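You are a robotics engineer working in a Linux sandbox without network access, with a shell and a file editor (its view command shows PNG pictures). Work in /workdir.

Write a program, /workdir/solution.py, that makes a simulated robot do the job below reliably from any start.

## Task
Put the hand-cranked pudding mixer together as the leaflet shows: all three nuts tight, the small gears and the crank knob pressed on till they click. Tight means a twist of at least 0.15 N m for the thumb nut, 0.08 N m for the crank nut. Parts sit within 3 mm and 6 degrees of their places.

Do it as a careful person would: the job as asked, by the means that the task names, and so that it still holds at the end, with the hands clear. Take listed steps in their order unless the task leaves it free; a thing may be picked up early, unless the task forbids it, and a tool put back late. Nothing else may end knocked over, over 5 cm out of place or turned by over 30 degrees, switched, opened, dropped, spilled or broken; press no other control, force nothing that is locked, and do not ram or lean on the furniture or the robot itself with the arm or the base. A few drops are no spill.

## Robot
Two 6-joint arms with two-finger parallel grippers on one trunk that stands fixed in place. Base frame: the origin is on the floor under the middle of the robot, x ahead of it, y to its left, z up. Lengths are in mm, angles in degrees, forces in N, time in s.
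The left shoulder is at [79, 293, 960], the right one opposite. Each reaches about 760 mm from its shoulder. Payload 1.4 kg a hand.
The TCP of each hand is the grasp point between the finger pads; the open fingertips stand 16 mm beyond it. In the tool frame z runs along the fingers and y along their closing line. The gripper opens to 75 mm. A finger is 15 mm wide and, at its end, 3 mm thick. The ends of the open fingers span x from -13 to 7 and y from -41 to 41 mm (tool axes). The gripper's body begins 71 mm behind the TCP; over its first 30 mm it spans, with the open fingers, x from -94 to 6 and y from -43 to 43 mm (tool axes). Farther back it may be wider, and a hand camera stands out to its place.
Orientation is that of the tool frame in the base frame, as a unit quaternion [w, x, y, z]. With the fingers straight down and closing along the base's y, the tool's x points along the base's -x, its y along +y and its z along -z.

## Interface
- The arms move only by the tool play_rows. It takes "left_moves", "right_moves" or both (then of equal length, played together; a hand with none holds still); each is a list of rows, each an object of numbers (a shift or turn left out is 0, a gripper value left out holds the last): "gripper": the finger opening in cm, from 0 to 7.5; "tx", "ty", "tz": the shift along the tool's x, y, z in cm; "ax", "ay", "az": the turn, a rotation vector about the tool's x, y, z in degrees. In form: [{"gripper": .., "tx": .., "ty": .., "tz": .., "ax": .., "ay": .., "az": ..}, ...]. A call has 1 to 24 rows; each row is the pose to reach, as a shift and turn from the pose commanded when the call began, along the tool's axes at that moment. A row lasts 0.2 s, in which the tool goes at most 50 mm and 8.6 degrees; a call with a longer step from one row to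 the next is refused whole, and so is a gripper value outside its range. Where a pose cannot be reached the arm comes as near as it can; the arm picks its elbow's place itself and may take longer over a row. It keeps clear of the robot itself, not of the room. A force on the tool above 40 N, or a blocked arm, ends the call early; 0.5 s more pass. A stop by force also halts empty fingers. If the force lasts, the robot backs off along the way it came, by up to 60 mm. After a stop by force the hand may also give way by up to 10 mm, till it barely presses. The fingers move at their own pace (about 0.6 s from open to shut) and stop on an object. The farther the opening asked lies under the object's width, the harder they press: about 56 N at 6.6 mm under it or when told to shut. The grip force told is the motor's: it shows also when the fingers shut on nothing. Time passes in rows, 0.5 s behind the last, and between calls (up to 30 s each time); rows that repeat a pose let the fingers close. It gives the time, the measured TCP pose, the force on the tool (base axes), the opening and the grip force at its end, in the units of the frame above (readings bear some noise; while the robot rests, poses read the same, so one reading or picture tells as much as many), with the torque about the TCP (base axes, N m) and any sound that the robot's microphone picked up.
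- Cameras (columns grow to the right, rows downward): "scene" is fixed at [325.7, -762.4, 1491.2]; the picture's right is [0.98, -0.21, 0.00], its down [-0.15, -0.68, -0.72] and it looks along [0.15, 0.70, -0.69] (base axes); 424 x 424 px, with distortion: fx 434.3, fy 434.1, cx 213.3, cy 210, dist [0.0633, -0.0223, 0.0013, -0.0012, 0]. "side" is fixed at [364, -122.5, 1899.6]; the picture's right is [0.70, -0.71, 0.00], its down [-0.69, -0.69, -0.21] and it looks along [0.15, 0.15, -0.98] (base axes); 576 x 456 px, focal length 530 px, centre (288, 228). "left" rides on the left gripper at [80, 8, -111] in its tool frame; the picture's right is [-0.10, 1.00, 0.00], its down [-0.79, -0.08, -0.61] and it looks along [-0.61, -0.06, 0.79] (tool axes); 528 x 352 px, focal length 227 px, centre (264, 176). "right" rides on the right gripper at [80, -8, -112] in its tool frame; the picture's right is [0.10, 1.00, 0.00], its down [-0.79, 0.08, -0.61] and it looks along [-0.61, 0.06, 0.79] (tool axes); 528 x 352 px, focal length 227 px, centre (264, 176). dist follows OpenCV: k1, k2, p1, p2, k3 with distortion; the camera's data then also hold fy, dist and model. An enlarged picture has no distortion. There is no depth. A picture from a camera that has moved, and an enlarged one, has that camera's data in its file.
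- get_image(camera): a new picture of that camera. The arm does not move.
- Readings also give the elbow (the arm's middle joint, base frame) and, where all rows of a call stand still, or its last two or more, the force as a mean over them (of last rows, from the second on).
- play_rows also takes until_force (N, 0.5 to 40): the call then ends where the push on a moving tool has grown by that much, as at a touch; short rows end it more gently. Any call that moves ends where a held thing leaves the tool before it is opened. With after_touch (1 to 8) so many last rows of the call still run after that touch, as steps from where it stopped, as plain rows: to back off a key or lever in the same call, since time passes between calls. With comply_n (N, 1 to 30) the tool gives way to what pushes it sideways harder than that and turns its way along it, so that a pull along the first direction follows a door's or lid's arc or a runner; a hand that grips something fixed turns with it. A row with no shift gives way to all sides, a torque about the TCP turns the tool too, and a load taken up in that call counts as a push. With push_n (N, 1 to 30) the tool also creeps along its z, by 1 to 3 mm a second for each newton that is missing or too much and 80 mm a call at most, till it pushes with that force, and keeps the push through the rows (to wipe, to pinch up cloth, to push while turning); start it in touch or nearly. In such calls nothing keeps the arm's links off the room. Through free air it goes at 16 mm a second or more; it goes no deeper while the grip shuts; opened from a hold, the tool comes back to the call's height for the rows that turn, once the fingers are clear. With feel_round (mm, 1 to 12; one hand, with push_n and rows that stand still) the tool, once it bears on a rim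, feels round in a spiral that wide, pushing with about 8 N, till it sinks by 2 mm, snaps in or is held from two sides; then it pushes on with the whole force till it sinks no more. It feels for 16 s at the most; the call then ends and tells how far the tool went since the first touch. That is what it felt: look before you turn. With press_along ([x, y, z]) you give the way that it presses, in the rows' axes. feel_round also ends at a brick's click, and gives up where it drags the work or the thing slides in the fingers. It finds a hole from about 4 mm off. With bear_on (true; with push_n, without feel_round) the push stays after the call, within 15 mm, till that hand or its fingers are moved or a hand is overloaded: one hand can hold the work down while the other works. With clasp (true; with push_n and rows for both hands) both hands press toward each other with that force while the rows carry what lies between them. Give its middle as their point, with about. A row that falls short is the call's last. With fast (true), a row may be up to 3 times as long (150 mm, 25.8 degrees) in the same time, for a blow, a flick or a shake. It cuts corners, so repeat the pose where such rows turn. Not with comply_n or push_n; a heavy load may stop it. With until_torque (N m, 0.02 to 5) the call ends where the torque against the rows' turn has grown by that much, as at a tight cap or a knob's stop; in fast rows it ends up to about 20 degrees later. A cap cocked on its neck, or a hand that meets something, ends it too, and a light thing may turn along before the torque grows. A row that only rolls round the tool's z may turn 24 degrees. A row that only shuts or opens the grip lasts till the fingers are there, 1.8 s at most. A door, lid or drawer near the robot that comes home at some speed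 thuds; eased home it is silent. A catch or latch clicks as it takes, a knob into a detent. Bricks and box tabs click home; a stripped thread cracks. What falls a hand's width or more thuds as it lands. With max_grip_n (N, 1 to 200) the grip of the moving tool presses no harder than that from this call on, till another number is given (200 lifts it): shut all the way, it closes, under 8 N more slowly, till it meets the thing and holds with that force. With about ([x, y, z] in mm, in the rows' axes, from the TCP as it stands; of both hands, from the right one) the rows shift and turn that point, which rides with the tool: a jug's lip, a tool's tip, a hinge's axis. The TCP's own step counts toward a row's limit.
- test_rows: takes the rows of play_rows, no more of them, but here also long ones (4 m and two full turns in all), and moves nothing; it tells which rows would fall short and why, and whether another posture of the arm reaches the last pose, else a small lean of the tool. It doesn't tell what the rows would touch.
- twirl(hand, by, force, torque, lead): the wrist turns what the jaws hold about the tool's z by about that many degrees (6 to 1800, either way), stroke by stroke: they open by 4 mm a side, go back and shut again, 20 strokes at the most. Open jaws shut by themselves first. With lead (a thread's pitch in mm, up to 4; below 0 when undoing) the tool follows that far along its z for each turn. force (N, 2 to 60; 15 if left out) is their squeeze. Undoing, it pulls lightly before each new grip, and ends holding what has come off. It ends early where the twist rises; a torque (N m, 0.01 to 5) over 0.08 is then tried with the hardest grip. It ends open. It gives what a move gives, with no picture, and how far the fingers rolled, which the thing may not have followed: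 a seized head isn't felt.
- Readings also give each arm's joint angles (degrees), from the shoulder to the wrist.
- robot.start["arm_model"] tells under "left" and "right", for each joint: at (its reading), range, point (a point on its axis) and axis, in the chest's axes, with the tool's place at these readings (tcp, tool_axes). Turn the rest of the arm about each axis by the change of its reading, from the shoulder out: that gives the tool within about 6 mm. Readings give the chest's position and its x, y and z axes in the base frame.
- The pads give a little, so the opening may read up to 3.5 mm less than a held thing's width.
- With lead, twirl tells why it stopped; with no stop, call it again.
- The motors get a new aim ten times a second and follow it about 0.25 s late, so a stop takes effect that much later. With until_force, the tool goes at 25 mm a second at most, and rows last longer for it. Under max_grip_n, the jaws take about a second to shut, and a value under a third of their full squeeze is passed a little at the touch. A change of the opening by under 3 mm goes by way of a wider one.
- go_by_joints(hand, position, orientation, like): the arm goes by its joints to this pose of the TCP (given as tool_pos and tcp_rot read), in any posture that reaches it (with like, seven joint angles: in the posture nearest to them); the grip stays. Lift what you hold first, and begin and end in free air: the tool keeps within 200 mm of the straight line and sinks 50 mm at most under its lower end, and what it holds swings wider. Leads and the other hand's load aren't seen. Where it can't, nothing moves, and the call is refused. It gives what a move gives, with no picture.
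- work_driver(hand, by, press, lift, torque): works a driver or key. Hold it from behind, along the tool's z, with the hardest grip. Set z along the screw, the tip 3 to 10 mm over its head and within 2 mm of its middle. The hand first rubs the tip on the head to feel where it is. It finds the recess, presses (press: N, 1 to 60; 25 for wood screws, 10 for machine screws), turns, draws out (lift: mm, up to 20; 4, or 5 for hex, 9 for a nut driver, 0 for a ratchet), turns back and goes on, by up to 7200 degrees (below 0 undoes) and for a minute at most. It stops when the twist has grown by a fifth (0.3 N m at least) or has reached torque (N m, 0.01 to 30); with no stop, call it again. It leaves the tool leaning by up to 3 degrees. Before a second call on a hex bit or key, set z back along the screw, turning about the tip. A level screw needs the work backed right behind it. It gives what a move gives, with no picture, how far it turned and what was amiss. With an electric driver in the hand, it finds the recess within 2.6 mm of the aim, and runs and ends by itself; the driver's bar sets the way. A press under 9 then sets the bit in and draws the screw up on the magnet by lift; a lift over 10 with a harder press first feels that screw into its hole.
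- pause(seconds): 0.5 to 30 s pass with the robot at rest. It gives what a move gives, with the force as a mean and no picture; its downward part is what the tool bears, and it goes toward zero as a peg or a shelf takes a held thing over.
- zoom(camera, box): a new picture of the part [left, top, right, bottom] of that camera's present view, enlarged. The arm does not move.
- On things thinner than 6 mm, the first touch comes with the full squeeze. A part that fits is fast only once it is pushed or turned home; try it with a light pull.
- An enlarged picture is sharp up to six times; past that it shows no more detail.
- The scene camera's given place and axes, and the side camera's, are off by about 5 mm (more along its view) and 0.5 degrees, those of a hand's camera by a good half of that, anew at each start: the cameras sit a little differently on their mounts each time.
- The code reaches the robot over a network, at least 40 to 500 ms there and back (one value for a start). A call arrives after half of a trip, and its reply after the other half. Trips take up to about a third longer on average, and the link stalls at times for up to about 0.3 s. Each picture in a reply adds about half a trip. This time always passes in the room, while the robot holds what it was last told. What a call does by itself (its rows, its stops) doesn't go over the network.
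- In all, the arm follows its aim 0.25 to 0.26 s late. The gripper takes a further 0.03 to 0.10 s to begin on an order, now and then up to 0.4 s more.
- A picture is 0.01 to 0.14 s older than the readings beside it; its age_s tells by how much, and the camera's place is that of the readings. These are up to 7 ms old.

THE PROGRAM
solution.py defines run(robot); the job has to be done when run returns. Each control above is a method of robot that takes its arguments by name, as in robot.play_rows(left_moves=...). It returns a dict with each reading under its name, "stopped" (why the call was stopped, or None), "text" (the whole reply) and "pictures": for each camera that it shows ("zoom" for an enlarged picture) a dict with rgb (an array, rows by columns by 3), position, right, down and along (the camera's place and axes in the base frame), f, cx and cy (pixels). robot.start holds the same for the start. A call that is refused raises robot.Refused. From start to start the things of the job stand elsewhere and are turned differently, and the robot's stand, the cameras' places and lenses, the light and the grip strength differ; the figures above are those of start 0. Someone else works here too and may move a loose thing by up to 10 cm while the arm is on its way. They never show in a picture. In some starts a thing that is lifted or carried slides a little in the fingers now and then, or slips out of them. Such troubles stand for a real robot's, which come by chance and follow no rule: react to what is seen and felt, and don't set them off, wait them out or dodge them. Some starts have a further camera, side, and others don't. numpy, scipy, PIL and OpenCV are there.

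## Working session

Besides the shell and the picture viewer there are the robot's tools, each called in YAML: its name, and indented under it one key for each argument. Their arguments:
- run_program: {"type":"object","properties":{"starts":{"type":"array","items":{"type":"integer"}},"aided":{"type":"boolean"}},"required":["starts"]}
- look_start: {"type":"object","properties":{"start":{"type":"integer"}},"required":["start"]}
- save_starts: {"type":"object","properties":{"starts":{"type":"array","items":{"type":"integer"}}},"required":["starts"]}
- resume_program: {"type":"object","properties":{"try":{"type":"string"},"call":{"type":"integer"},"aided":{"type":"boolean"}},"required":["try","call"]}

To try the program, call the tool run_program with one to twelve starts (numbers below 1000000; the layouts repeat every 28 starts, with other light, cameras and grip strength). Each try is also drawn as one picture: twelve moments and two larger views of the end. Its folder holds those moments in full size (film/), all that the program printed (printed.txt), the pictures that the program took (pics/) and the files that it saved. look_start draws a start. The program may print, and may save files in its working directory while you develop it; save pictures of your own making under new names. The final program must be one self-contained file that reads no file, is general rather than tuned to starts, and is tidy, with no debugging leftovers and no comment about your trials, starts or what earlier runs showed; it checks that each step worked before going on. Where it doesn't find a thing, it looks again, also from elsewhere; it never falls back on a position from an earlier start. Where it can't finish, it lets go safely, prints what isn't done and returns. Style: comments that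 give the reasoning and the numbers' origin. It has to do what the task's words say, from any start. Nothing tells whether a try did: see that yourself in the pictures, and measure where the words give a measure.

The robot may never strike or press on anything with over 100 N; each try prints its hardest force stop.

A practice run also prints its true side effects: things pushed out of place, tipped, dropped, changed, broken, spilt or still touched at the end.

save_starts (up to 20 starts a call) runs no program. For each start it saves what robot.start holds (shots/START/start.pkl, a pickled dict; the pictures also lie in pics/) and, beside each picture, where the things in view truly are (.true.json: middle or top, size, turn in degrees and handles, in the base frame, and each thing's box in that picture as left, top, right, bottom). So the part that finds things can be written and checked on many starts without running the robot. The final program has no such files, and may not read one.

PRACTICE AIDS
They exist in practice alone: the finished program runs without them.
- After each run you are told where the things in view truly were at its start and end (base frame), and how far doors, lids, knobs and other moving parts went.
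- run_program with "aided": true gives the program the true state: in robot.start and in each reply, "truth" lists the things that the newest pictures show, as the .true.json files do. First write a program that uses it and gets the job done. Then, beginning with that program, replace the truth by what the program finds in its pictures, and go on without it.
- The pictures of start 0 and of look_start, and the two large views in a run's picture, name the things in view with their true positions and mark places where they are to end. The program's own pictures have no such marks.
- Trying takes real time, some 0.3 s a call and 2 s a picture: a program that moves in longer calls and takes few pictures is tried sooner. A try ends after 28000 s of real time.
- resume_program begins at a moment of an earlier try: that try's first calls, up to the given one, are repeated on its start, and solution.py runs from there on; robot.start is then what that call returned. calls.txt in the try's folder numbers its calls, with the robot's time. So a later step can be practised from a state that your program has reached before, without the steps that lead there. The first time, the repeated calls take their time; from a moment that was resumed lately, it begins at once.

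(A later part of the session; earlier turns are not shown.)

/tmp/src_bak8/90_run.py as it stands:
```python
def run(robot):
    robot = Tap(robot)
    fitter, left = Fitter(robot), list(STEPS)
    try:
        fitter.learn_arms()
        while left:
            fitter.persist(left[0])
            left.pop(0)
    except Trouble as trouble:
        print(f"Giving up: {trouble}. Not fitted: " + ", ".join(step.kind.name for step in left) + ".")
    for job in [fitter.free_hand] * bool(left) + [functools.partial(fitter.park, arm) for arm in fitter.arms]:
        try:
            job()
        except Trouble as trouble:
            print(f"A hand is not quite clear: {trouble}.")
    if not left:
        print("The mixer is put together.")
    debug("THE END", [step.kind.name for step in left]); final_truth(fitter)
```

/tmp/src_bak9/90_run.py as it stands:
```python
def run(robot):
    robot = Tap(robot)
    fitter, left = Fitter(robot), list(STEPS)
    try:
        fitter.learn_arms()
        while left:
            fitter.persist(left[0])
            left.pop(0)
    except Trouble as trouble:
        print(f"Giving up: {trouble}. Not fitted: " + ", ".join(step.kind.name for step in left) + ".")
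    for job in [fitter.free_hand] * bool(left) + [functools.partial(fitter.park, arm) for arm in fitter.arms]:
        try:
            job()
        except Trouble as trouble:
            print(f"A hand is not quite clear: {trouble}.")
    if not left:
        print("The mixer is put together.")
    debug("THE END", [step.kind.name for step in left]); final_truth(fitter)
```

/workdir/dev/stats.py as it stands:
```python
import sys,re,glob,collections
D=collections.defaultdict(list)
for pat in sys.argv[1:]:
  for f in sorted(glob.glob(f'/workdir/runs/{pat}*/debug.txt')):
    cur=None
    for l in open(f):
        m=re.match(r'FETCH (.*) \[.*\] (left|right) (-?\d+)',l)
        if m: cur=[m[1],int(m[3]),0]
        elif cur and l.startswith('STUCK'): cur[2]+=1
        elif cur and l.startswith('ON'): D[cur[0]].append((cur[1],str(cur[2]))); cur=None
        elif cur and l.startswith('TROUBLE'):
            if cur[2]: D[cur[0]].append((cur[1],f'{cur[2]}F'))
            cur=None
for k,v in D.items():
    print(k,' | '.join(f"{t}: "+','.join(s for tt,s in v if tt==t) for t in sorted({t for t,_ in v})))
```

run_program:
  starts: [66,67,68,69,70,71,72,73]

```text
start 66: the program ran to its end; ended at 1818 s after 1148 calls; force stops 0; side effects: none; picture: runs/048_start66/film.png
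truly, at the start (base frame, mm): mixer bowl middle [548.0, 144.0, 776.0], turned -90.0 degrees; wire beater middle [598.0, -143.0, 772.0], turned 42.0 degrees; wire beater middle [552.0, -58.0, 776.0], turned 100.0 degrees; gear bridge middle [363.0, 431.0, 751.0], turned -84.0 degrees; large gear middle [628.0, -30.0, 737.0], turned -11.0 degrees; gear cover middle [443.0, -92.0, 735.0], turned -90.0 degrees; crank arm middle [499.0, -228.0, 735.0], turned 80.0 degrees; splash lid middle [456.0, 474.0, 738.0], turned -84.0 degrees; splash lid middle [554.0, 485.0, 738.0], turned -84.0 degrees; small gear middle [294.0, 195.0, 728.0], turned -62.0 degrees; small gear middle [662.0, -229.0, 728.0], turned 80.0 degrees; thumb nut middle [404.0, 198.0, 727.0], turned 148.0 degrees; thumb nut middle [574.0, -308.0, 727.0], turned -80.0 degrees; crank nut middle [334.0, 142.0, 726.0], turned 135.0 degrees; crank knob middle [270.0, 349.0, 738.0], turned 44.0 degrees; grey gear tray middle [443.0, -137.0, 732.0], turned -90.0 degrees
truly, at the end (base frame, mm): mixer bowl middle [396.0, 80.0, 776.0], turned -86.0 degrees; wire beater middle [393.0, 116.0, 779.0], turned 94.0 degrees; wire beater middle [398.0, 44.0, 779.0], turned 139.0 degrees; gear bridge middle [395.0, 79.0, 837.0], turned -86.0 degrees; large gear middle [395.0, 78.0, 835.0], turned 34.0 degrees; gear cover middle [396.0, 79.0, 829.0], turned -86.0 degrees; crank arm middle [393.0, 102.0, 854.0], turned 94.0 degrees; splash lid middle [333.0, 76.0, 818.0], turned 94.0 degrees; splash lid middle [461.0, 82.0, 818.0], turned -87.0 degrees; small gear middle [398.0, 44.0, 827.0], turned 125.0 degrees; small gear middle [393.0, 116.0, 827.0], turned 109.0 degrees; thumb nut middle [388.0, 190.0, 825.0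], turned 152.0 degrees; thumb nut middle [403.0, -31.0, 825.0], turned -142.0 degrees; crank nut middle [395.0, 79.0, 860.0], turned -128.0 degrees; crank knob middle [391.0, 129.0, 868.0], turned 20.0 degrees; grey lid tray middle [467.0, 443.0, 726.0], turned -84.0 degrees
Trying again: the crank nut is not where it was.
The mixer is put together.

start 67: the program ran to its end; ended at 1679 s after 1052 calls; force stops 0; side effects: none; picture: runs/048_start67/film.png
truly, at the start (base frame, mm): mixer bowl middle [602.0, 29.0, 776.0], turned -172.0 degrees; wire beater middle [457.0, -275.0, 776.0], turned 3.0 degrees; wire beater middle [718.0, -202.0, 772.0], turned 113.0 degrees; gear bridge middle [477.0, 379.0, 751.0], turned -95.0 degrees; large gear middle [404.0, -13.0, 737.0], turned -36.0 degrees; gear cover middle [548.0, -201.0, 735.0], turned -90.0 degrees; crank arm middle [587.0, -409.0, 731.0], turned 24.0 degrees; splash lid middle [576.0, 402.0, 738.0], turned -95.0 degrees; splash lid middle [674.0, 393.0, 738.0], turned -95.0 degrees; small gear middle [466.0, -415.0, 728.0], turned 61.0 degrees; small gear middle [380.0, -73.0, 728.0], turned 81.0 degrees; thumb nut middle [474.0, -172.0, 731.0], turned 46.0 degrees; thumb nut middle [417.0, -143.0, 731.0], turned 25.0 degrees; crank nut middle [384.0, 339.0, 726.0], turned -130.0 degrees; crank knob middle [433.0, 131.0, 738.0], turned -80.0 degrees; grey gear tray middle [548.0, -246.0, 732.0], turned -90.0 degrees
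truly, at the end (base frame, mm): mixer bowl middle [473.0, 163.0, 776.0], turned -110.0 degrees; wire beater middle [460.0, 130.0, 779.0], turned 72.0 degrees; wire beater middle [485.0, 197.0, 779.0], turned -168.0 degrees; gear bridge middle [473.0, 162.0, 837.0], turned -110.0 degrees; large gear middle [474.0, 162.0, 835.0], turned 11.0 degrees; gear cover middle [474.0, 163.0, 829.0], turned -110.0 degrees; crank arm middle [465.0, 140.0, 853.0], turned -111.0 degrees; splash lid middle [414.0, 184.0, 818.0], turned 70.0 degrees; splash lid middle [535.0, 142.0, 818.0], turned -109.0 degrees; small gear middle [460.0, 130.0, 827.0], turned 114.0 degrees; small gear middle [485.0, 197.0, 827.0], turned 114.0 degrees; thumb nut middle [434.0, 59.0, 825.0], turned 148.0 degrees; thumb nut middle [511.0, 267.0, 825.0], turned 25.0 degrees; crank nut middle [473.0, 162.0, 860.0], turned 99.0 degrees; crank knob middle [456.0, 115.0, 868.0], turned -65.0 degrees
Trying again: the left arm can't reach [559. 188. 870.].
The mixer is put together.

start 68: the program ran to its end; ended at 1678 s after 1065 calls; force stops 0; side effects: none; picture: runs/048_start68/film.png
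truly, at the start (base frame, mm): mixer bowl middle [641.0, 50.0, 776.0], turned -89.0 degrees; wire beater middle [483.0, -36.0, 772.0], turned 100.0 degrees; wire beater middle [377.0, -423.0, 772.0], turned 27.0 degrees; gear bridge middle [464.0, 353.0, 751.0], turned -87.0 degrees; large gear middle [562.0, -334.0, 741.0], turned -134.0 degrees; gear cover middle [385.0, 35.0, 731.0], turned -94.0 degrees; crank arm middle [461.0, -450.0, 731.0], turned -75.0 degrees; splash lid middle [563.0, 407.0, 739.0], turned 92.0 degrees; splash lid middle [657.0, 396.0, 738.0], turned -87.0 degrees; small gear middle [453.0, 151.0, 728.0], turned -115.0 degrees; small gear middle [484.0, -201.0, 732.0], turned 17.0 degrees; thumb nut middle [632.0, -412.0, 727.0], turned -149.0 degrees; thumb nut middle [516.0, -156.0, 731.0], turned -103.0 degrees; crank nut middle [499.0, 170.0, 726.0], turned -172.0 degrees; crank knob middle [493.0, 22.0, 738.0], turned 74.0 degrees; grey lid tray middle [569.0, 359.0, 726.0], turned -87.0 degrees
truly, at the end (base frame, mm): mixer bowl middle [465.0, 62.0, 776.0], turned -87.0 degrees; wire beater middle [463.0, 98.0, 779.0], turned 93.0 degrees; wire beater middle [467.0, 26.0, 779.0], turned 93.0 degrees; gear bridge middle [464.0, 63.0, 837.0], turned -87.0 degrees; large gear middle [464.0, 63.0, 835.0], turned -87.0 degrees; gear cover middle [464.0, 62.0, 829.0], turned -87.0 degrees; crank arm middle [465.0, 39.0, 854.0], turned -88.0 degrees; splash lid middle [400.0, 60.0, 818.0], turned 93.0 degrees; splash lid middle [529.0, 63.0, 818.0], turned -87.0 degrees; small gear middle [463.0, 98.0, 827.0], turned -147.0 degrees; small gear middle [467.0, 26.0, 827.0], turned 79.0 degrees; thumb nut middle [458.0, 173.0, 825.0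], turned -55.0 degrees; thumb nut middle [471.0, -49.0, 825.0], turned -32.0 degrees; crank nut middle [464.0, 63.0, 860.0], turned 124.0 degrees; crank knob middle [466.0, 12.0, 868.0], turned -179.0 degrees
The mixer is put together.

start 69: the program ran to its end; ended at 1811 s after 1016 calls; force stops 0; side effects: none; picture: runs/048_start69/film.png
truly, at the start (base frame, mm): mixer bowl middle [580.0, 7.0, 776.0], turned -94.0 degrees; wire beater middle [624.0, -183.0, 776.0], turned 81.0 degrees; wire beater middle [625.0, -373.0, 776.0], turned 39.0 degrees; gear bridge middle [409.0, 324.0, 751.0], turned -88.0 degrees; large gear middle [407.0, -18.0, 737.0], turned -76.0 degrees; gear cover middle [498.0, -251.0, 735.0], turned -90.0 degrees; crank arm middle [363.0, -454.0, 731.0], turned -5.0 degrees; splash lid middle [505.0, 360.0, 738.0], turned -88.0 degrees; splash lid middle [603.0, 364.0, 738.0], turned -88.0 degrees; small gear middle [366.0, -89.0, 728.0], turned -119.0 degrees; small gear middle [413.0, -177.0, 732.0], turned -2.0 degrees; thumb nut middle [482.0, -355.0, 731.0], turned -95.0 degrees; thumb nut middle [314.0, -382.0, 727.0], turned -32.0 degrees; crank nut middle [318.0, 175.0, 726.0], turned 91.0 degrees; crank knob middle [400.0, 125.0, 738.0], turned 155.0 degrees; grey gear tray middle [498.0, -296.0, 732.0], turned -90.0 degrees
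truly, at the end (base frame, mm): mixer bowl middle [424.0, 48.0, 776.0], turned -113.0 degrees; wire beater middle [438.0, 81.0, 779.0], turned 112.0 degrees; wire beater middle [410.0, 15.0, 779.0], turned 82.0 degrees; gear bridge middle [423.0, 47.0, 837.0], turned -113.0 degrees; large gear middle [424.0, 47.0, 835.0], turned 65.0 degrees; gear cover middle [423.0, 47.0, 829.0], turned -112.0 degrees; crank arm middle [432.0, 69.0, 854.0], turned 68.0 degrees; splash lid middle [366.0, 73.0, 818.0], turned 67.0 degrees; splash lid middle [485.0, 24.0, 818.0], turned -110.0 degrees; small gear middle [438.0, 81.0, 827.0], turned -113.0 degrees; small gear middle [410.0, 15.0, 827.0], turned -38.0 degrees; thumb nut middle [467.0, 150.0, 825.0], turned -52.0 degrees; thumb nut middle [381.0, -55.0, 825.0], turned -55.0 degrees; crank nut middle [423.0, 47.0, 860.0], turned 131.0 degrees; crank knob middle [442.0, 94.0, 868.0], turned 165.0 degrees; grey lid tray middle [514.0, 328.0, 726.0], turned -88.0 degrees
The mixer is put together.

start 70: the program ran to its end; ended at 1951 s after 1182 calls; force stops 0; side effects: none; picture: runs/048_start70/film.png
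truly, at the start (base frame, mm): mixer bowl middle [609.0, 151.0, 776.0], turned -91.0 degrees; wire beater middle [576.0, -20.0, 776.0], turned -171.0 degrees; wire beater middle [640.0, -219.0, 776.0], turned 7.0 degrees; gear bridge middle [421.0, 443.0, 751.0], turned -89.0 degrees; large gear middle [416.0, -43.0, 741.0], turned -132.0 degrees; gear cover middle [498.0, -101.0, 735.0], turned -90.0 degrees; crank arm middle [386.0, -239.0, 735.0], turned -44.0 degrees; splash lid middle [442.0, 190.0, 734.0], turned -89.0 degrees; splash lid middle [616.0, 478.0, 738.0], turned -89.0 degrees; small gear middle [342.0, 95.0, 728.0], turned -167.0 degrees; small gear middle [447.0, -363.0, 728.0], turned -178.0 degrees; thumb nut middle [530.0, -371.0, 727.0], turned -89.0 degrees; thumb nut middle [562.0, -207.0, 731.0], turned -165.0 degrees; crank nut middle [364.0, 188.0, 726.0], turned 83.0 degrees; crank knob middle [458.0, 43.0, 738.0], turned -20.0 degrees; grey gear tray middle [498.0, -146.0, 732.0], turned -90.0 degrees
truly, at the end (base frame, mm): mixer bowl middle [423.0, 117.0, 776.0], turned -111.0 degrees; wire beater middle [436.0, 151.0, 779.0], turned -156.0 degrees; wire beater middle [410.0, 84.0, 779.0], turned 39.0 degrees; gear bridge middle [422.0, 117.0, 837.0], turned -111.0 degrees; large gear middle [422.0, 117.0, 835.0], turned 10.0 degrees; gear cover middle [422.0, 117.0, 829.0], turned -111.0 degrees; crank arm middle [430.0, 139.0, 854.0], turned 69.0 degrees; splash lid middle [364.0, 139.0, 818.0], turned 69.0 degrees; splash lid middle [484.0, 92.0, 818.0], turned -112.0 degrees; small gear middle [436.0, 151.0, 827.0], turned -50.0 degrees; small gear middle [410.0, 84.0, 827.0], turned -111.0 degrees; thumb nut middle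 [384.0, 14.0, 825.0], turned -21.0 degrees; thumb nut middle [462.0, 221.0, 825.0], turned -128.0 degrees; crank nut middle [422.0, 117.0, 860.0], turned 25.0 degrees; crank knob middle [440.0, 164.0, 868.0], turned 29.0 degrees; grey lid tray middle [526.0, 445.0, 726.0], turned -89.0 degrees
Trying again: the small gear is not where it was.
The mixer is put together.

start 71: the program ran to its end; ended at 2351 s after 1174 calls; force stops 0; side effects: none; picture: runs/048_start71/film.png
truly, at the start (base frame, mm): mixer bowl middle [553.0, 47.0, 776.0], turned -89.0 degrees; wire beater middle [383.0, -345.0, 776.0], turned -42.0 degrees; wire beater middle [417.0, -270.0, 776.0], turned -123.0 degrees; gear bridge middle [328.0, 351.0, 751.0], turned -92.0 degrees; large gear middle [672.0, -269.0, 737.0], turned 113.0 degrees; gear cover middle [361.0, -53.0, 731.0], turned 7.0 degrees; crank arm middle [444.0, -170.0, 735.0], turned 47.0 degrees; splash lid middle [426.0, 380.0, 738.0], turned -92.0 degrees; splash lid middle [524.0, 376.0, 738.0], turned -92.0 degrees; small gear middle [276.0, -328.0, 728.0], turned 10.0 degrees; small gear middle [566.0, -412.0, 728.0], turned -37.0 degrees; thumb nut middle [251.0, -227.0, 727.0], turned -135.0 degrees; thumb nut middle [490.0, -410.0, 727.0], turned -158.0 degrees; crank nut middle [665.0, 358.0, 726.0], turned -19.0 degrees; crank knob middle [627.0, 304.0, 738.0], turned -101.0 degrees; grey gear tray middle [448.0, -246.0, 732.0], turned -90.0 degrees
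truly, at the end (base frame, mm): mixer bowl middle [432.0, 44.0, 776.0], turned -96.0 degrees; wire beater middle [428.0, 8.0, 779.0], turned 10.0 degrees; wire beater middle [436.0, 79.0, 779.0], turned -81.0 degrees; gear bridge middle [432.0, 44.0, 837.0], turned -96.0 degrees; large gear middle [432.0, 45.0, 835.0], turned 142.0 degrees; gear cover middle [431.0, 44.0, 829.0], turned -96.0 degrees; crank arm middle [435.0, 68.0, 853.0], turned 82.0 degrees; splash lid middle [369.0, 51.0, 818.0], turned 84.0 degrees; splash lid middle [497.0, 36.0, 818.0], turned -97.0 degrees; small gear middle [436.0, 79.0, 827.0], turned 69.0 degrees; small gear middle [428.0, 8.0, 827.0], turned 160.0 degrees; thumb nut middle [420.0, -67.0, 825.0], turned 119.0 degrees; thumb nut middle [444.0, 154.0, 825.0], turned -65.0 degrees; crank nut middle [432.0, 44.0, 860.0], turned -96.0 degrees; crank knob middle [439.0, 95.0, 868.0], turned -124.0 degrees; grey lid tray middle [433.0, 348.0, 726.0], turned -92.0 degrees
The mixer is put together.

start 72: the program ran to its end; ended at 1736 s after 1162 calls; force stops 0; side effects: none; picture: runs/048_start72/film.png
truly, at the start (base frame, mm): mixer bowl middle [584.0, 59.0, 776.0], turned -86.0 degrees; wire beater middle [660.0, -218.0, 772.0], turned -168.0 degrees; wire beater middle [633.0, -327.0, 776.0], turned 107.0 degrees; gear bridge middle [408.0, 351.0, 751.0], turned -86.0 degrees; large gear middle [426.0, 61.0, 737.0], turned -96.0 degrees; gear cover middle [517.0, -225.0, 735.0], turned -57.0 degrees; crank arm middle [613.0, -457.0, 731.0], turned -93.0 degrees; splash lid middle [502.0, 390.0, 738.0], turned -86.0 degrees; splash lid middle [600.0, 397.0, 738.0], turned -86.0 degrees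; small gear middle [312.0, -181.0, 728.0], turned -59.0 degrees; small gear middle [393.0, -5.0, 728.0], turned 111.0 degrees; thumb nut middle [323.0, -280.0, 727.0], turned -2.0 degrees; thumb nut middle [375.0, -54.0, 727.0], turned 143.0 degrees; crank nut middle [319.0, 347.0, 726.0], turned -68.0 degrees; crank knob middle [351.0, 114.0, 738.0], turned 157.0 degrees; grey gear tray middle [498.0, -246.0, 732.0], turned -90.0 degrees
truly, at the end (base frame, mm): mixer bowl middle [412.0, 57.0, 776.0], turned -88.0 degrees; wire beater middle [413.0, 20.0, 779.0], turned -133.0 degrees; wire beater middle [411.0, 92.0, 779.0], turned 152.0 degrees; gear bridge middle [412.0, 57.0, 837.0], turned -88.0 degrees; large gear middle [412.0, 57.0, 835.0], turned -148.0 degrees; gear cover middle [412.0, 56.0, 829.0], turned 92.0 degrees; crank arm middle [412.0, 33.0, 854.0], turned -90.0 degrees; splash lid middle [349.0, 56.0, 818.0], turned 92.0 degrees; splash lid middle [477.0, 58.0, 818.0], turned -88.0 degrees; small gear middle [411.0, 92.0, 827.0], turned -73.0 degrees; small gear middle [413.0, 20.0, 827.0], turned -88.0 degrees; thumb nut middle [415.0, -54.0, 825.0], turned -56.0 degrees; thumb nut middle [408.0, 168.0, 825.0], turned -150.0 degrees; crank nut middle [412.0, 57.0, 860.0], turned -30.0 degrees; crank knob middle [413.0, 6.0, 868.0], turned 145.0 degrees; grey lid tray middle [512.0, 358.0, 726.0], turned -86.0 degrees
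Trying again: the right arm was stopped on its way: stopped in row 10 (right hand): the held thing left the tool; the commanded pose is now the measured one.
Trying again: the cover is not to be seen in its place.
The mixer is put together.

start 73: the program ran to its end; ended at 1861 s after 1084 calls; force stops 0; side effects: none; picture: runs/048_start73/film.png
truly, at the start (base frame, mm): mixer bowl middle [548.0, 44.0, 776.0], turned -90.0 degrees; wire beater middle [369.0, -154.0, 776.0], turned 41.0 degrees; wire beater middle [675.0, -328.0, 772.0], turned 95.0 degrees; gear bridge middle [349.0, 382.0, 751.0], turned -97.0 degrees; large gear middle [368.0, -5.0, 737.0], turned -23.0 degrees; gear cover middle [414.0, -309.0, 735.0], turned 60.0 degrees; crank arm middle [313.0, -445.0, 731.0], turned 106.0 degrees; splash lid middle [449.0, 402.0, 738.0], turned -97.0 degrees; splash lid middle [546.0, 389.0, 738.0], turned -97.0 degrees; small gear middle [344.0, -65.0, 728.0], turned 87.0 degrees; small gear middle [315.0, 156.0, 728.0], turned 165.0 degrees; thumb nut middle [656.0, -446.0, 727.0], turned -131.0 degrees; thumb nut middle [493.0, -450.0, 727.0], turned 147.0 degrees; crank nut middle [363.0, 169.0, 726.0], turned 109.0 degrees; crank knob middle [281.0, -14.0, 738.0], turned -50.0 degrees; grey lid tray middle [453.0, 369.0, 726.0], turned -97.0 degrees
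truly, at the end (base frame, mm): mixer bowl middle [429.0, 50.0, 776.0], turned -87.0 degrees; wire beater middle [431.0, 14.0, 779.0], turned 63.0 degrees; wire beater middle [428.0, 86.0, 779.0], turned 139.0 degrees; gear bridge middle [429.0, 50.0, 837.0], turned -87.0 degrees; large gear middle [429.0, 49.0, 835.0], turned -89.0 degrees; gear cover middle [429.0, 50.0, 829.0], turned 93.0 degrees; crank arm middle [430.0, 25.0, 853.0], turned -88.0 degrees; splash lid middle [366.0, 47.0, 818.0], turned 92.0 degrees; splash lid middle [495.0, 54.0, 818.0], turned -87.0 degrees; small gear middle [428.0, 86.0, 827.0], turned -58.0 degrees; small gear middle [431.0, 14.0, 827.0], turned -13.0 degrees; thumb nut middle [424.0, 161.0, 825.0], turned -96.0 degrees; thumb nut middle [434.0, -61.0, 825.0], turned -150.0 degrees; crank nut middle [429.0, 50.0, 860.0], turned 119.0 degrees; crank knob middle [431.0, -2.0, 868.0], turned -139.0 degrees; grey lid tray middle [453.0, 369.0, 726.0], turned -97.0 degrees
Trying again: the crank arm has slipped in the fingers.
The mixer is put together.
```

```bash
cd /workdir && python3 dev/stats.py 048 && for s in 67 72 73; do echo == $s; grep -n TROUBLE runs/048_start$s/debug.txt; done
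```

```text
beater 0: 0 | 10: 0 | 20: 0,0,0,0 | 30: 0,0,0,0 | 38: 0,0,0,0,0 | 45: 0
bridge 0: 0,0,0,1,0,0 | 10: 0,0
thumb nut 0: 4,0,0,0,0,0,3,0,1,0 | 30: 0 | 38: 2,2,1 | 45: 0 | 50: 1
small gear 0: 0,1,0,0,4,2,0,0,0,5 | 20: 0,0,0,0 | 30: 0,0
large gear 0: 0,0,0,0 | 10: 0 | 30: 0 | 38: 0,2
cover 0: 0 | 10: 0 | 20: 0,1 | 30: 1,0 | 38: 0 | 45: 0,1
crank arm 0: 0,0,0,0 | 20: 0,0,0 | 30: 0
crank nut 0: 0,0,0,0,0 | 10: 0 | 30: 0 | 45: 0
crank knob 0: 0,0,0 | 10: 0,0,0 | 20: 0,0
splash lid 0: 0,0,0,0,0,0,0 | 10: 0,0,0,0 | 20: 0,0,0 | 30: 0,0
== 67
332:TROUBLE the left arm can't reach [559. 188. 870.]
== 72
423:TROUBLE the right arm was stopped on its way: stopped in row 10 (right hand): the held thing left the tool; the commanded pose is now the measured one
471:TROUBLE the cover is not to be seen in its place
== 73
498:TROUBLE the crank arm has slipped in the fingers
```

```bash
cd /workdir && sed -n 300,360p runs/048_start67/debug.txt | cut -c1-220; echo; sed -n 410,500p runs/048_start72/debug.txt | cut -c1-220
```

```text
look thumb nut 0.74 [ -0.59   1.32   0.28  -0.09   0.08 -10.12]
  height 2.0 None
  stroke 149 False 26.5 [0.09, -0.04, 0.05] 
mixer 0 0.63 [ 0.52  2.22 -0.35 -0.1   0.13 -0.8 ] 720.3 True
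mixer 12 0.63 [ 0.52  2.23 -0.35 -0.11  0.13 -0.82] 720.2 True
look thumb nut 0.77 [-0.94  1.18  0.35  0.32 -0.13 11.04]
  height 1.8 None
  stroke 149 False 26.5 [0.0, -0.1, 0.04] 
mixer 0 0.63 [-0.59 -0.98  0.29  0.04 -0.16 -0.61] 720.6 True
look thumb nut 0.74 [-0.41  1.25 -0.37  0.01  0.16 10.67]
  height 0.9 None
  stroke 149 False 26.5 [0.01, 0.11, 0.02] 
mixer 0 0.64 [ 0.92  0.89 -0.42 -0.06  0.11 -0.38] 720.1 True
look thumb nut 0.76 [-0.87  0.97  0.53  0.25 -0.01 -9.47]
  height 0.9 None
  stroke 149 False 26.7 [0.06, 0.0, 0.01] 
mixer 0 0.65 [-1.13 -0.03  0.06  0.07 -0.08 -0.62] 720.2 True
look thumb nut 0.76 [-0.05  1.18 -0.15 -0.11  0.16 -9.24]
  height 0.2 None
  stroke 77 True 26.7 [-0.03, 0.04, -0.02] and): the torque grew by the amount
mixer 0 0.65 [ 0.41  0.4   0.08  0.02  0.05 -0.33] 720.3 True
look thumb nut 0.77 [-0.36  0.94  0.08 -0.04 -0.02  2.67]
  height 0.1 None
  stroke 18 False 26.9 [0.1, -0.02, 0.1] 
mixer 0 0.69 [-3.32  8.44  0.07 -0.06  0.04 -6.71] 720.3 True
mixer 12 0.69 [-3.32  8.45  0.06 -0.06  0.05 -6.72] 720.3 True
look thumb nut 0.76 [ -0.82   0.5    0.1    0.03  -0.04 -11.39]
  height 0.1 None
  stroke 4 True 26.2 [0.02, -0.15, -0.02] nd): the torque grew by the amount 
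mixer 0 0.69 [ 0.44  0.56  0.03  0.05  0.06 -0.58] 720.4 True
look thumb nut 0.76 [-0.43  0.25  0.59 -0.26 -0.18 -0.61]
  height 0.7 None
TROUBLE the left arm can't reach [559. 188. 870.]
== STATE trouble1 call 563 t 1180
   truth: 
mixer 12 0.58 [-3.26 -0.34  0.62 -0.35 -0.16  0.4 ] 721.0 True
WORKPLACE 4.3 [463. 132. 721.] [453. 147. 721.] 63 []
mixer 0 0.71 [ 0.45  1.64 -0.48  0.27 -0.13  0.47] 720.5 True
rim 3.0 [ 2.42 -0.66  0.93 -0.34 -0.19 -0.37]
slid 3.0 [2.8 7.7 7.6] [ 9.07 11.78  0.18  2.36 -1.19  1.78]
mixer 12 0.58 [ 7.33  5.98 -0.41  0.23 -0.    4.67] 720.3 True
BOWL [16.4  17.76 -0.23  0.23 -0.    6.46]
FETCH small gear [379. -72. 720.] left 0 0.7 0.3
look small gear 0.7 [ 0.19 -0.84 -0.78 -0.22  0.23 -0.09]
down [ 1.18  0.35 -0.8  -0.11  0.1   0.22]
look small gear 0.63 [0.46 0.11 0.07 0.09 0.1  0.12]
shut [ 0.82  0.34 -0.87 -0.11  0.1   0.22] 21.9 56.8
held 0.51 [-0.11 -0.01 -0.31 -0.13  0.12 -0.12] 21.9
held 0.72 [ 0.04 -0.02  0.    0.02  0.11  0.09] 21.9
mixer 0 0.74 [ 0.26  1.36 -0.47  0.43  0.44  0.19] 719.8 True
align [-1.25 -0.13 -0.73 -0.47 -0.37 -0.31] [-0.51 -1.43  0.25 -0.01 -0.44  0.42]
held 0.7 [ 0.01  0.02 -0.01 -0.06  0.03  0.03] 21.9
mixer 0 0.75 [-0.27 -0.2   0.07  0.06  0.02 -0.1 ] 719.9 True
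align [-0.1   1.22  0.05 -0.33  0.24 -0.14] [-0.63 -1.15  0.33 -0.17 -0.38  0.37]
held 0.7 [ 0.08  0.   -0.13 -0.03  0.02  0.07] 21.9
mixer 0 0.73 [ 0.05 -0.97  0.31 -0.01 -0.1  -0.1 ] 720.2 True
  at [ 1.02  0.95  3.99  0.3   0.36 -0.23] F [ 4.1  0.4 -0.3] true None
   >> 601 play_rows heard: snap
  push 4 [ 0.4 -0.5  3.3]
ON small gear 0
== STATE smallgear0 call 603 t 1225

  at [-0.88 -0.22 -0.76 -0.57  0.15 -0.29] F [ 2.5 -2.4  7.3] true None
ON large gear 0
mixer 0 0.69 [ 0.68  0.09  1.13  0.02 -0.07  0.03] 720.4 True
SEATED large gear 0.76 [-0.02  0.58 -0.93 -0.13 -0.08 -0.25] true None
== STATE largegear0 call 695 t 1284
FETCH cover [ 521. -232.  724.] right 20 3.7 1.1
look cover 0.9 [ 1.59  0.49 -0.55  0.18 -0.04 -0.15]
down [ 1.04  0.24  0.28  0.11 -0.22  0.01]
look cover 0.86 [-0.14 -0.6  -0.12  0.14 -0.03 -0.01]
down [-0.22 -0.66 -1.32 -0.3   0.01  0.04]
shut [-0.22 -1.08 -1.23 -0.13  0.05 -0.05] 58.4 53.0
held 0.81 [-0.7  -0.07  0.48 -0.12  0.2   0.02] 58.4
   >> 708 play_rows stopped in row 10 (right hand): the held thing left the tool; the commanded pose is now the measured one
TROUBLE the right arm was stopped on its way: stopped in row 10 (right hand): the held thing left the tool; the commanded pose is now the measured one
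== STATE trouble1 call 708 t 1297
   truth: 
mixer 12 0.74 [-0.15 -0.62 -0.28 -0.1  -0.07 -0.08] 720.1 True
examine cover [ 515. -240.  724.] 0.73
EXAMINED cover 1 0.73 None
== STATE surveyed call 728 t 1316
FETCH cover [ 516. -238.  724.] right 45 5.6 1.1
look cover 0.86 [ 1.53 -2.11 -0.88 -0.06 -0.32  0.12]
down [-0.22 -0.66  1.09 -0.25 -0.35  0.07]
look cover 0.8 [-0.38  0.77  0.03 -0.02  0.05  0.1 ]
shut [ 0.59 -1.83  0.04 -0.17 -0.27 -0.14] 58.4 52.9
held 0.73 [-0.88 -0.07  0.51  0.04  0.11  0.08] 58.4
held 0.7 [13.36 -0.54 12.53  0.23 15.08 -0.03] 58.0
mixer 0 0.5 [-0.77  0.15 -0.62  0.03  0.15 -0.42] 719.5 True
mixer 12 0.5 [-0.77  0.14 -0.62  0.03  0.16 -0.42] 719.5 True
align [  0.57  -1.35 -19.9  -15.31  -0.73   0.45] [ 0.43 -1.37 -1.52 -0.75  0.18 -0.49]
held 0.6 [-0.15 -0.51  1.46  0.73  0.32  0.02] 58.0
mixer 0 0.64 [ 0.54 -1.46 -0.01 -0.17 -0.04  0.38] 719.5 True
align [ 0.14  2.81 -0.74 -0.07 -0.43 -1.06] [ 0.25 -1.11 -1.58 -0.71  0.18 -0.47]
held 0.58 [-0.2  -0.04  0.23  0.04 -0.11 -0.01] 58.0
mixer 0 0.64 [ 0.31 -0.32 -0.2   0.03  0.01 -0.06] 719.3 True
align [ 0.48  0.82  0.03  0.02 -0.19 -0.  ] [ 0.36 -0.95 -1.28 -0.69  0.13 -0.49]
held 0.62 [-0.47  0.86 -0.52 -1.04 -0.22 -0.15] 58.0
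mixer 0 0.65 [-1.5   1.43 -0.75 -0.05 -0.06  0.28] 718.6 True
mixer 12 0.65 [-1.5   1.43 -0.75 -0.05 -0.06  0.28] 718.6 True
  at [ 0.67 -0.69 12.68  0.53 -1.2   1.07] F [-1.4 -1.7  6.3] true None
held 0.59 [ 3.41 -0.92 -4.09  0.74  0.34  0.49] 58.0
mixer 0 0.64 [ 0.16  0.17  0.63 -0.   -0.19  0.04] 719.2 True
  at [-2.08 -0.87 10.65  1.   -1.83  0.7 ] F [1.6 0.4 3.2] true None
WIGGLE False
STUCK 0 [0. 0.] [ 0.67 -0.69]
held 0.52 [ 0.   -0.03 -0.03  0.11 -0.01 -0.  ] 58.0
mixer 0 0.63 [ 0.98 -1.36  0.31  0.03  0.26 -0.23] 719.5 True
align [-1.86  1.94 -0.77  0.15 -0.1   0.3 ] [ 0.12 -0.75 -1.36 -0.49  0.26 -0.46]
held 0.55 [ 0.14  0.6  -0.29 -0.55 -0.01 -0.29] 58.0
mixer 0 0.58 [ 0.07  0.91  0.05  0.23 -0.17  0.12] 719.5 True
  at [ 0.18 -0.19  6.94 -0.1   0.03  0.77] F [-0.7  0.6  1.3] true None
held 0.58 [ 0.71  0.87 -1.57 -0.89 -0.05  0.22] 58.0
mixer 0 0.47 [-0.32  0.11 -0.4  -0.07  0.04  0.04] 719.1 True
mixer 12 0.49 [-0.3   0.06 -0.47 -0.1   0.03  0.04] 719.1 True
  at [-0.28  0.4   0.24  0.41 -0.54  1.03] F [-0.1  0.1  5.8] true None
ON cover 1
mixer 0 0.45 [-0.06 -0.1   1.71 -0.18  0.09  0.02] 720.9 True
mixer 12 0.41 [-0.08 -0.16  1.69 -0.23  0.1   5.9 ] 720.8 True
SEATED cover 0.24 [-3.74 -2.88  1.24 -0.81  0.53 -2.96] true None
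mixer 12 0.69 [ 0.45  0.47 -0.72  0.15 -0.14 -0.14] 720.1 True
SEATED cover 0.24 [-3.7   0.08  0.22 -0.14  3.96 -0.3 ] true None
TROUBLE the cover is not to be seen in its place
== STATE trouble2 call 781 t 1380
   truth: 
mixer 12 0.58 [ 0.42  0.6   0.27 -0.01 -0.07  0.08] 720.4 True
mixer 0 0.44 [-1.41 -1.08 -0.33 -0.1   0.13 -0.27] 720.1 True
mixer 12 0.43 [-1.41 -1.04 -0.37 -0.08  0.13 -0.27] 720.0 True
SEATED cover 0.5 [ 3.19 -0.29 14.2  -1.24 -6.    1.08] true None
mixer 0 0.51 [0.81 0.77 0.3  0.13 0.15 0.31] 720.4 True
mixer 12 0.51 [0.81 0.78 0.29 0.13 0.15 0.31] 720.4 True
SEATED cover 0.81 [  -0.52    0.19   11.55   15.27    1.1  -178.56] true None
REVIEW cover [  -0.52    0.19   11.55   15.27    1.1  -178.56]
== STATE surveyed call 792 t 1391
FETCH cover [418.  50. 830.] left 10 1.9 1.2
look cover 0.89 [-0.9  -1.01  0.17  0.23 -1.16 -0.39]
down [-0.39 -0.57  0.72 -0.15  0.17 -0.01]
look cover 0.89 [-0.08  0.04 -0.22  0.02  0.07 -0.02]
shut [ 0.27 -0.1   0.03 -0.17 -0.06  0.  ] 58.4 52.9
held 0.84 [-0.08 -0.07 -0.48  0.22 -0.12  0.02] 58.4
held 0.81 [-0.03  0.01 -0.01 -0.05  0.06  0.04] 58.4
mixer 0 0.85 [-0.92 -1.25 -0.3   0.03 -0.06 -0.48] 720.1 True
align [0.5  0.68 0.08 0.19 0.25 0.14] [ 0.92  0.81  0.8   0.32 -0.45  0.08]
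held 0.79 [-0.01 -0.02  0.03  0.11  0.02 -0.02] 58.4
mixer 0 0.78 [ 0.2   0.2  -0.06 -0.05  0.08  0.26] 720.0 True
align [-0.66 -0.65  0.06 -0.03  0.01 -0.22] [ 0.88  0.8   0.69  0.32 -0.37  0.07]
held 0.8 [-0.01  0.02 -0.01 -0.07 -0.02  0.  ] 58.4
mixer 0 0.77 [-0.19 -0.45  0.13 -0.02 -0.02 -0.07] 720.1 True
align [-0.46  0.32 -0.3   0.01  0.   -0.11] [ 0.65  0.91  0.51  0.34 -0.3  -0.05]
held 0.82 [-0.01 -0.01  0.01 -0.    0.    0.  ] 58.4
mixer 0 0.68 [-0.14 -0.02  0.07 -0.03 -0.03  0.02] 720.2 True
  at [-0.87  0.33  5.69 -0.03  0.01 -0.2 ] F [0.4 0.6 1.2] true None
```

```bash
cd /workdir && cat runs/048_start67/printed.txt | tail -20; cat runs/048_start72/printed.txt | tail; cat runs/048_start73/printed.txt | tail; sed -n 480,520p runs/048_start73/debug.txt | cut -c1-220
```

```text
Trying again: the left arm can't reach [559. 188. 870.].
The mixer is put together.
Trying again: the right arm was stopped on its way: stopped in row 10 (right hand): the held thing left the tool; the commanded pose is now the measured one.
Trying again: the cover is not to be seen in its place.
The mixer is put together.
Trying again: the crank arm has slipped in the fingers.
The mixer is put together.
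  at [ 0.24 -0.07  1.29  0.09 -1.5  -0.1 ] F [3.5 3.8 1.4] true None
WIGGLE True
held 0.76 [ 0.08  0.01 -0.03  0.04  0.06 -0.02] 58.1
mixer 0 0.57 [-0.5   0.26 -0.63 -0.03 -0.    0.11] 719.9 True
  at [ 0.14 -0.14  0.2   0.07 -0.53 -0.01] F [1.2 1.4 2.6] true None
ON cover 1
mixer 0 0.65 [-0.22  0.82  0.93  0.19 -0.05  0.16] 720.8 True
SEATED cover 0.85 [ 0.42 -0.2  -0.36  0.03  0.21 -0.03] true None
== STATE cover0 call 752 t 1452
mixer 12 0.67 [-1.42 -0.8  -1.01 -0.03  0.27  0.13] 719.8 True
bearer 0.65 [-0.7  -0.25  0.57 -0.07  0.22 -2.12]
FETCH crank arm [ 310. -466.  720.] right 20 2.5 0.2
look crank arm 0.6 [-0.49 -0.86  0.34 -0.63  0.63  0.33]
down [-1.12 -0.78  0.82  0.    0.2  -0.12]
look crank arm 0.67 [ 0.03  1.91  0.85 -0.22  0.82  0.06]
down [-0.36 -2.09 -1.06 -0.04 -0.19 -0.02]
down [ 1.4   0.25 -0.83 -0.05 -0.16  0.14]
shut [ 1.4   0.15 -0.84  0.04 -0.23  0.15] 28.2 53.3
TROUBLE the crank arm has slipped in the fingers
== STATE trouble1 call 767 t 1470
   truth: 
mixer 12 0.67 [ 0.61  0.87  0.75  0.07 -0.07  0.14] 720.5 True
examine crank arm [ 303. -445.  720.] 0.65
EXAMINED crank arm 2 0.65 None
== STATE surveyed call 787 t 1502
mixer 12 0.67 [-0.24 -0.33 -0.38 -0.01  0.02 -0.04] 720.2 True
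bearer 0.66 [-0.65 -0.14  0.65 -0.12  0.17 -0.18]
FETCH crank arm [ 310. -466.  723.] right 20 2.6 0.4
look crank arm 0.61 [-0.47  0.27 -1.22 -1.9  -0.51 -1.33]
down [-0.04 -0.47  1.23 -0.05 -0.05  0.17]
look crank arm 0.67 [ 0.21 -0.86 -0.6  -0.29  0.01  0.36]
down [ 0.2  -0.5  -0.36 -0.03  0.1  -0.22]
shut [ 1.29 -1.28  0.01 -0.15 -0.13 -0.27] 24.4 54.2
held 0.56 [-1.72  0.07  0.29  0.62 -0.71  1.19] 24.4
held 0.64 [ 0.13  0.   -0.04 -0.46  0.2  -0.15] 24.4
mixer 0 0.63 [ 1.38 -0.9  -0.91  0.16 -0.24 -0.21] 719.3 True
align [-1.42  1.39  2.48  0.05  0.67  0.44] [-1.04 -2.1   2.18  0.07  0.32 -0.03]
held 0.63 [ 0.22  0.02 -0.3   0.02  0.09  0.07] 24.4
mixer 0 0.59 [-1.27  1.09  1.23 -0.17  0.12  0.17] 720.5 True
mixer 12 0.59 [-1.27  1.09  1.23 -0.17  0.12  0.17] 720.5 True
align [ 0.71 -1.4  -3.68  0.07  0.03  0.11] [-1.13 -1.86  0.46  0.01  0.45  0.12]
```

```bash
cd /workdir && cat src/90_run.py
```

```text
def run(robot):
    robot = debug_tap(robot)
    fitter, left = Fitter(robot), list(STEPS)
    try:
        fitter.learn_arms()
        while left:
            fitter.persist(left[0])
            left.pop(0)
        print("The mixer is put together.")
    except MISHAPS as trouble:
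        print(f"Giving up: {trouble}. Not done: " + ", ".join(step.kind.name for step in left) + ".")
    for job in [fitter.free_hand] * bool(left) + [functools.partial(fitter.park, arm) for arm in fitter.arms]:
        try:
            job()
        except MISHAPS as trouble:
            print(f"A hand is not quite clear: {trouble}.")
    debug_end(fitter, left)
```

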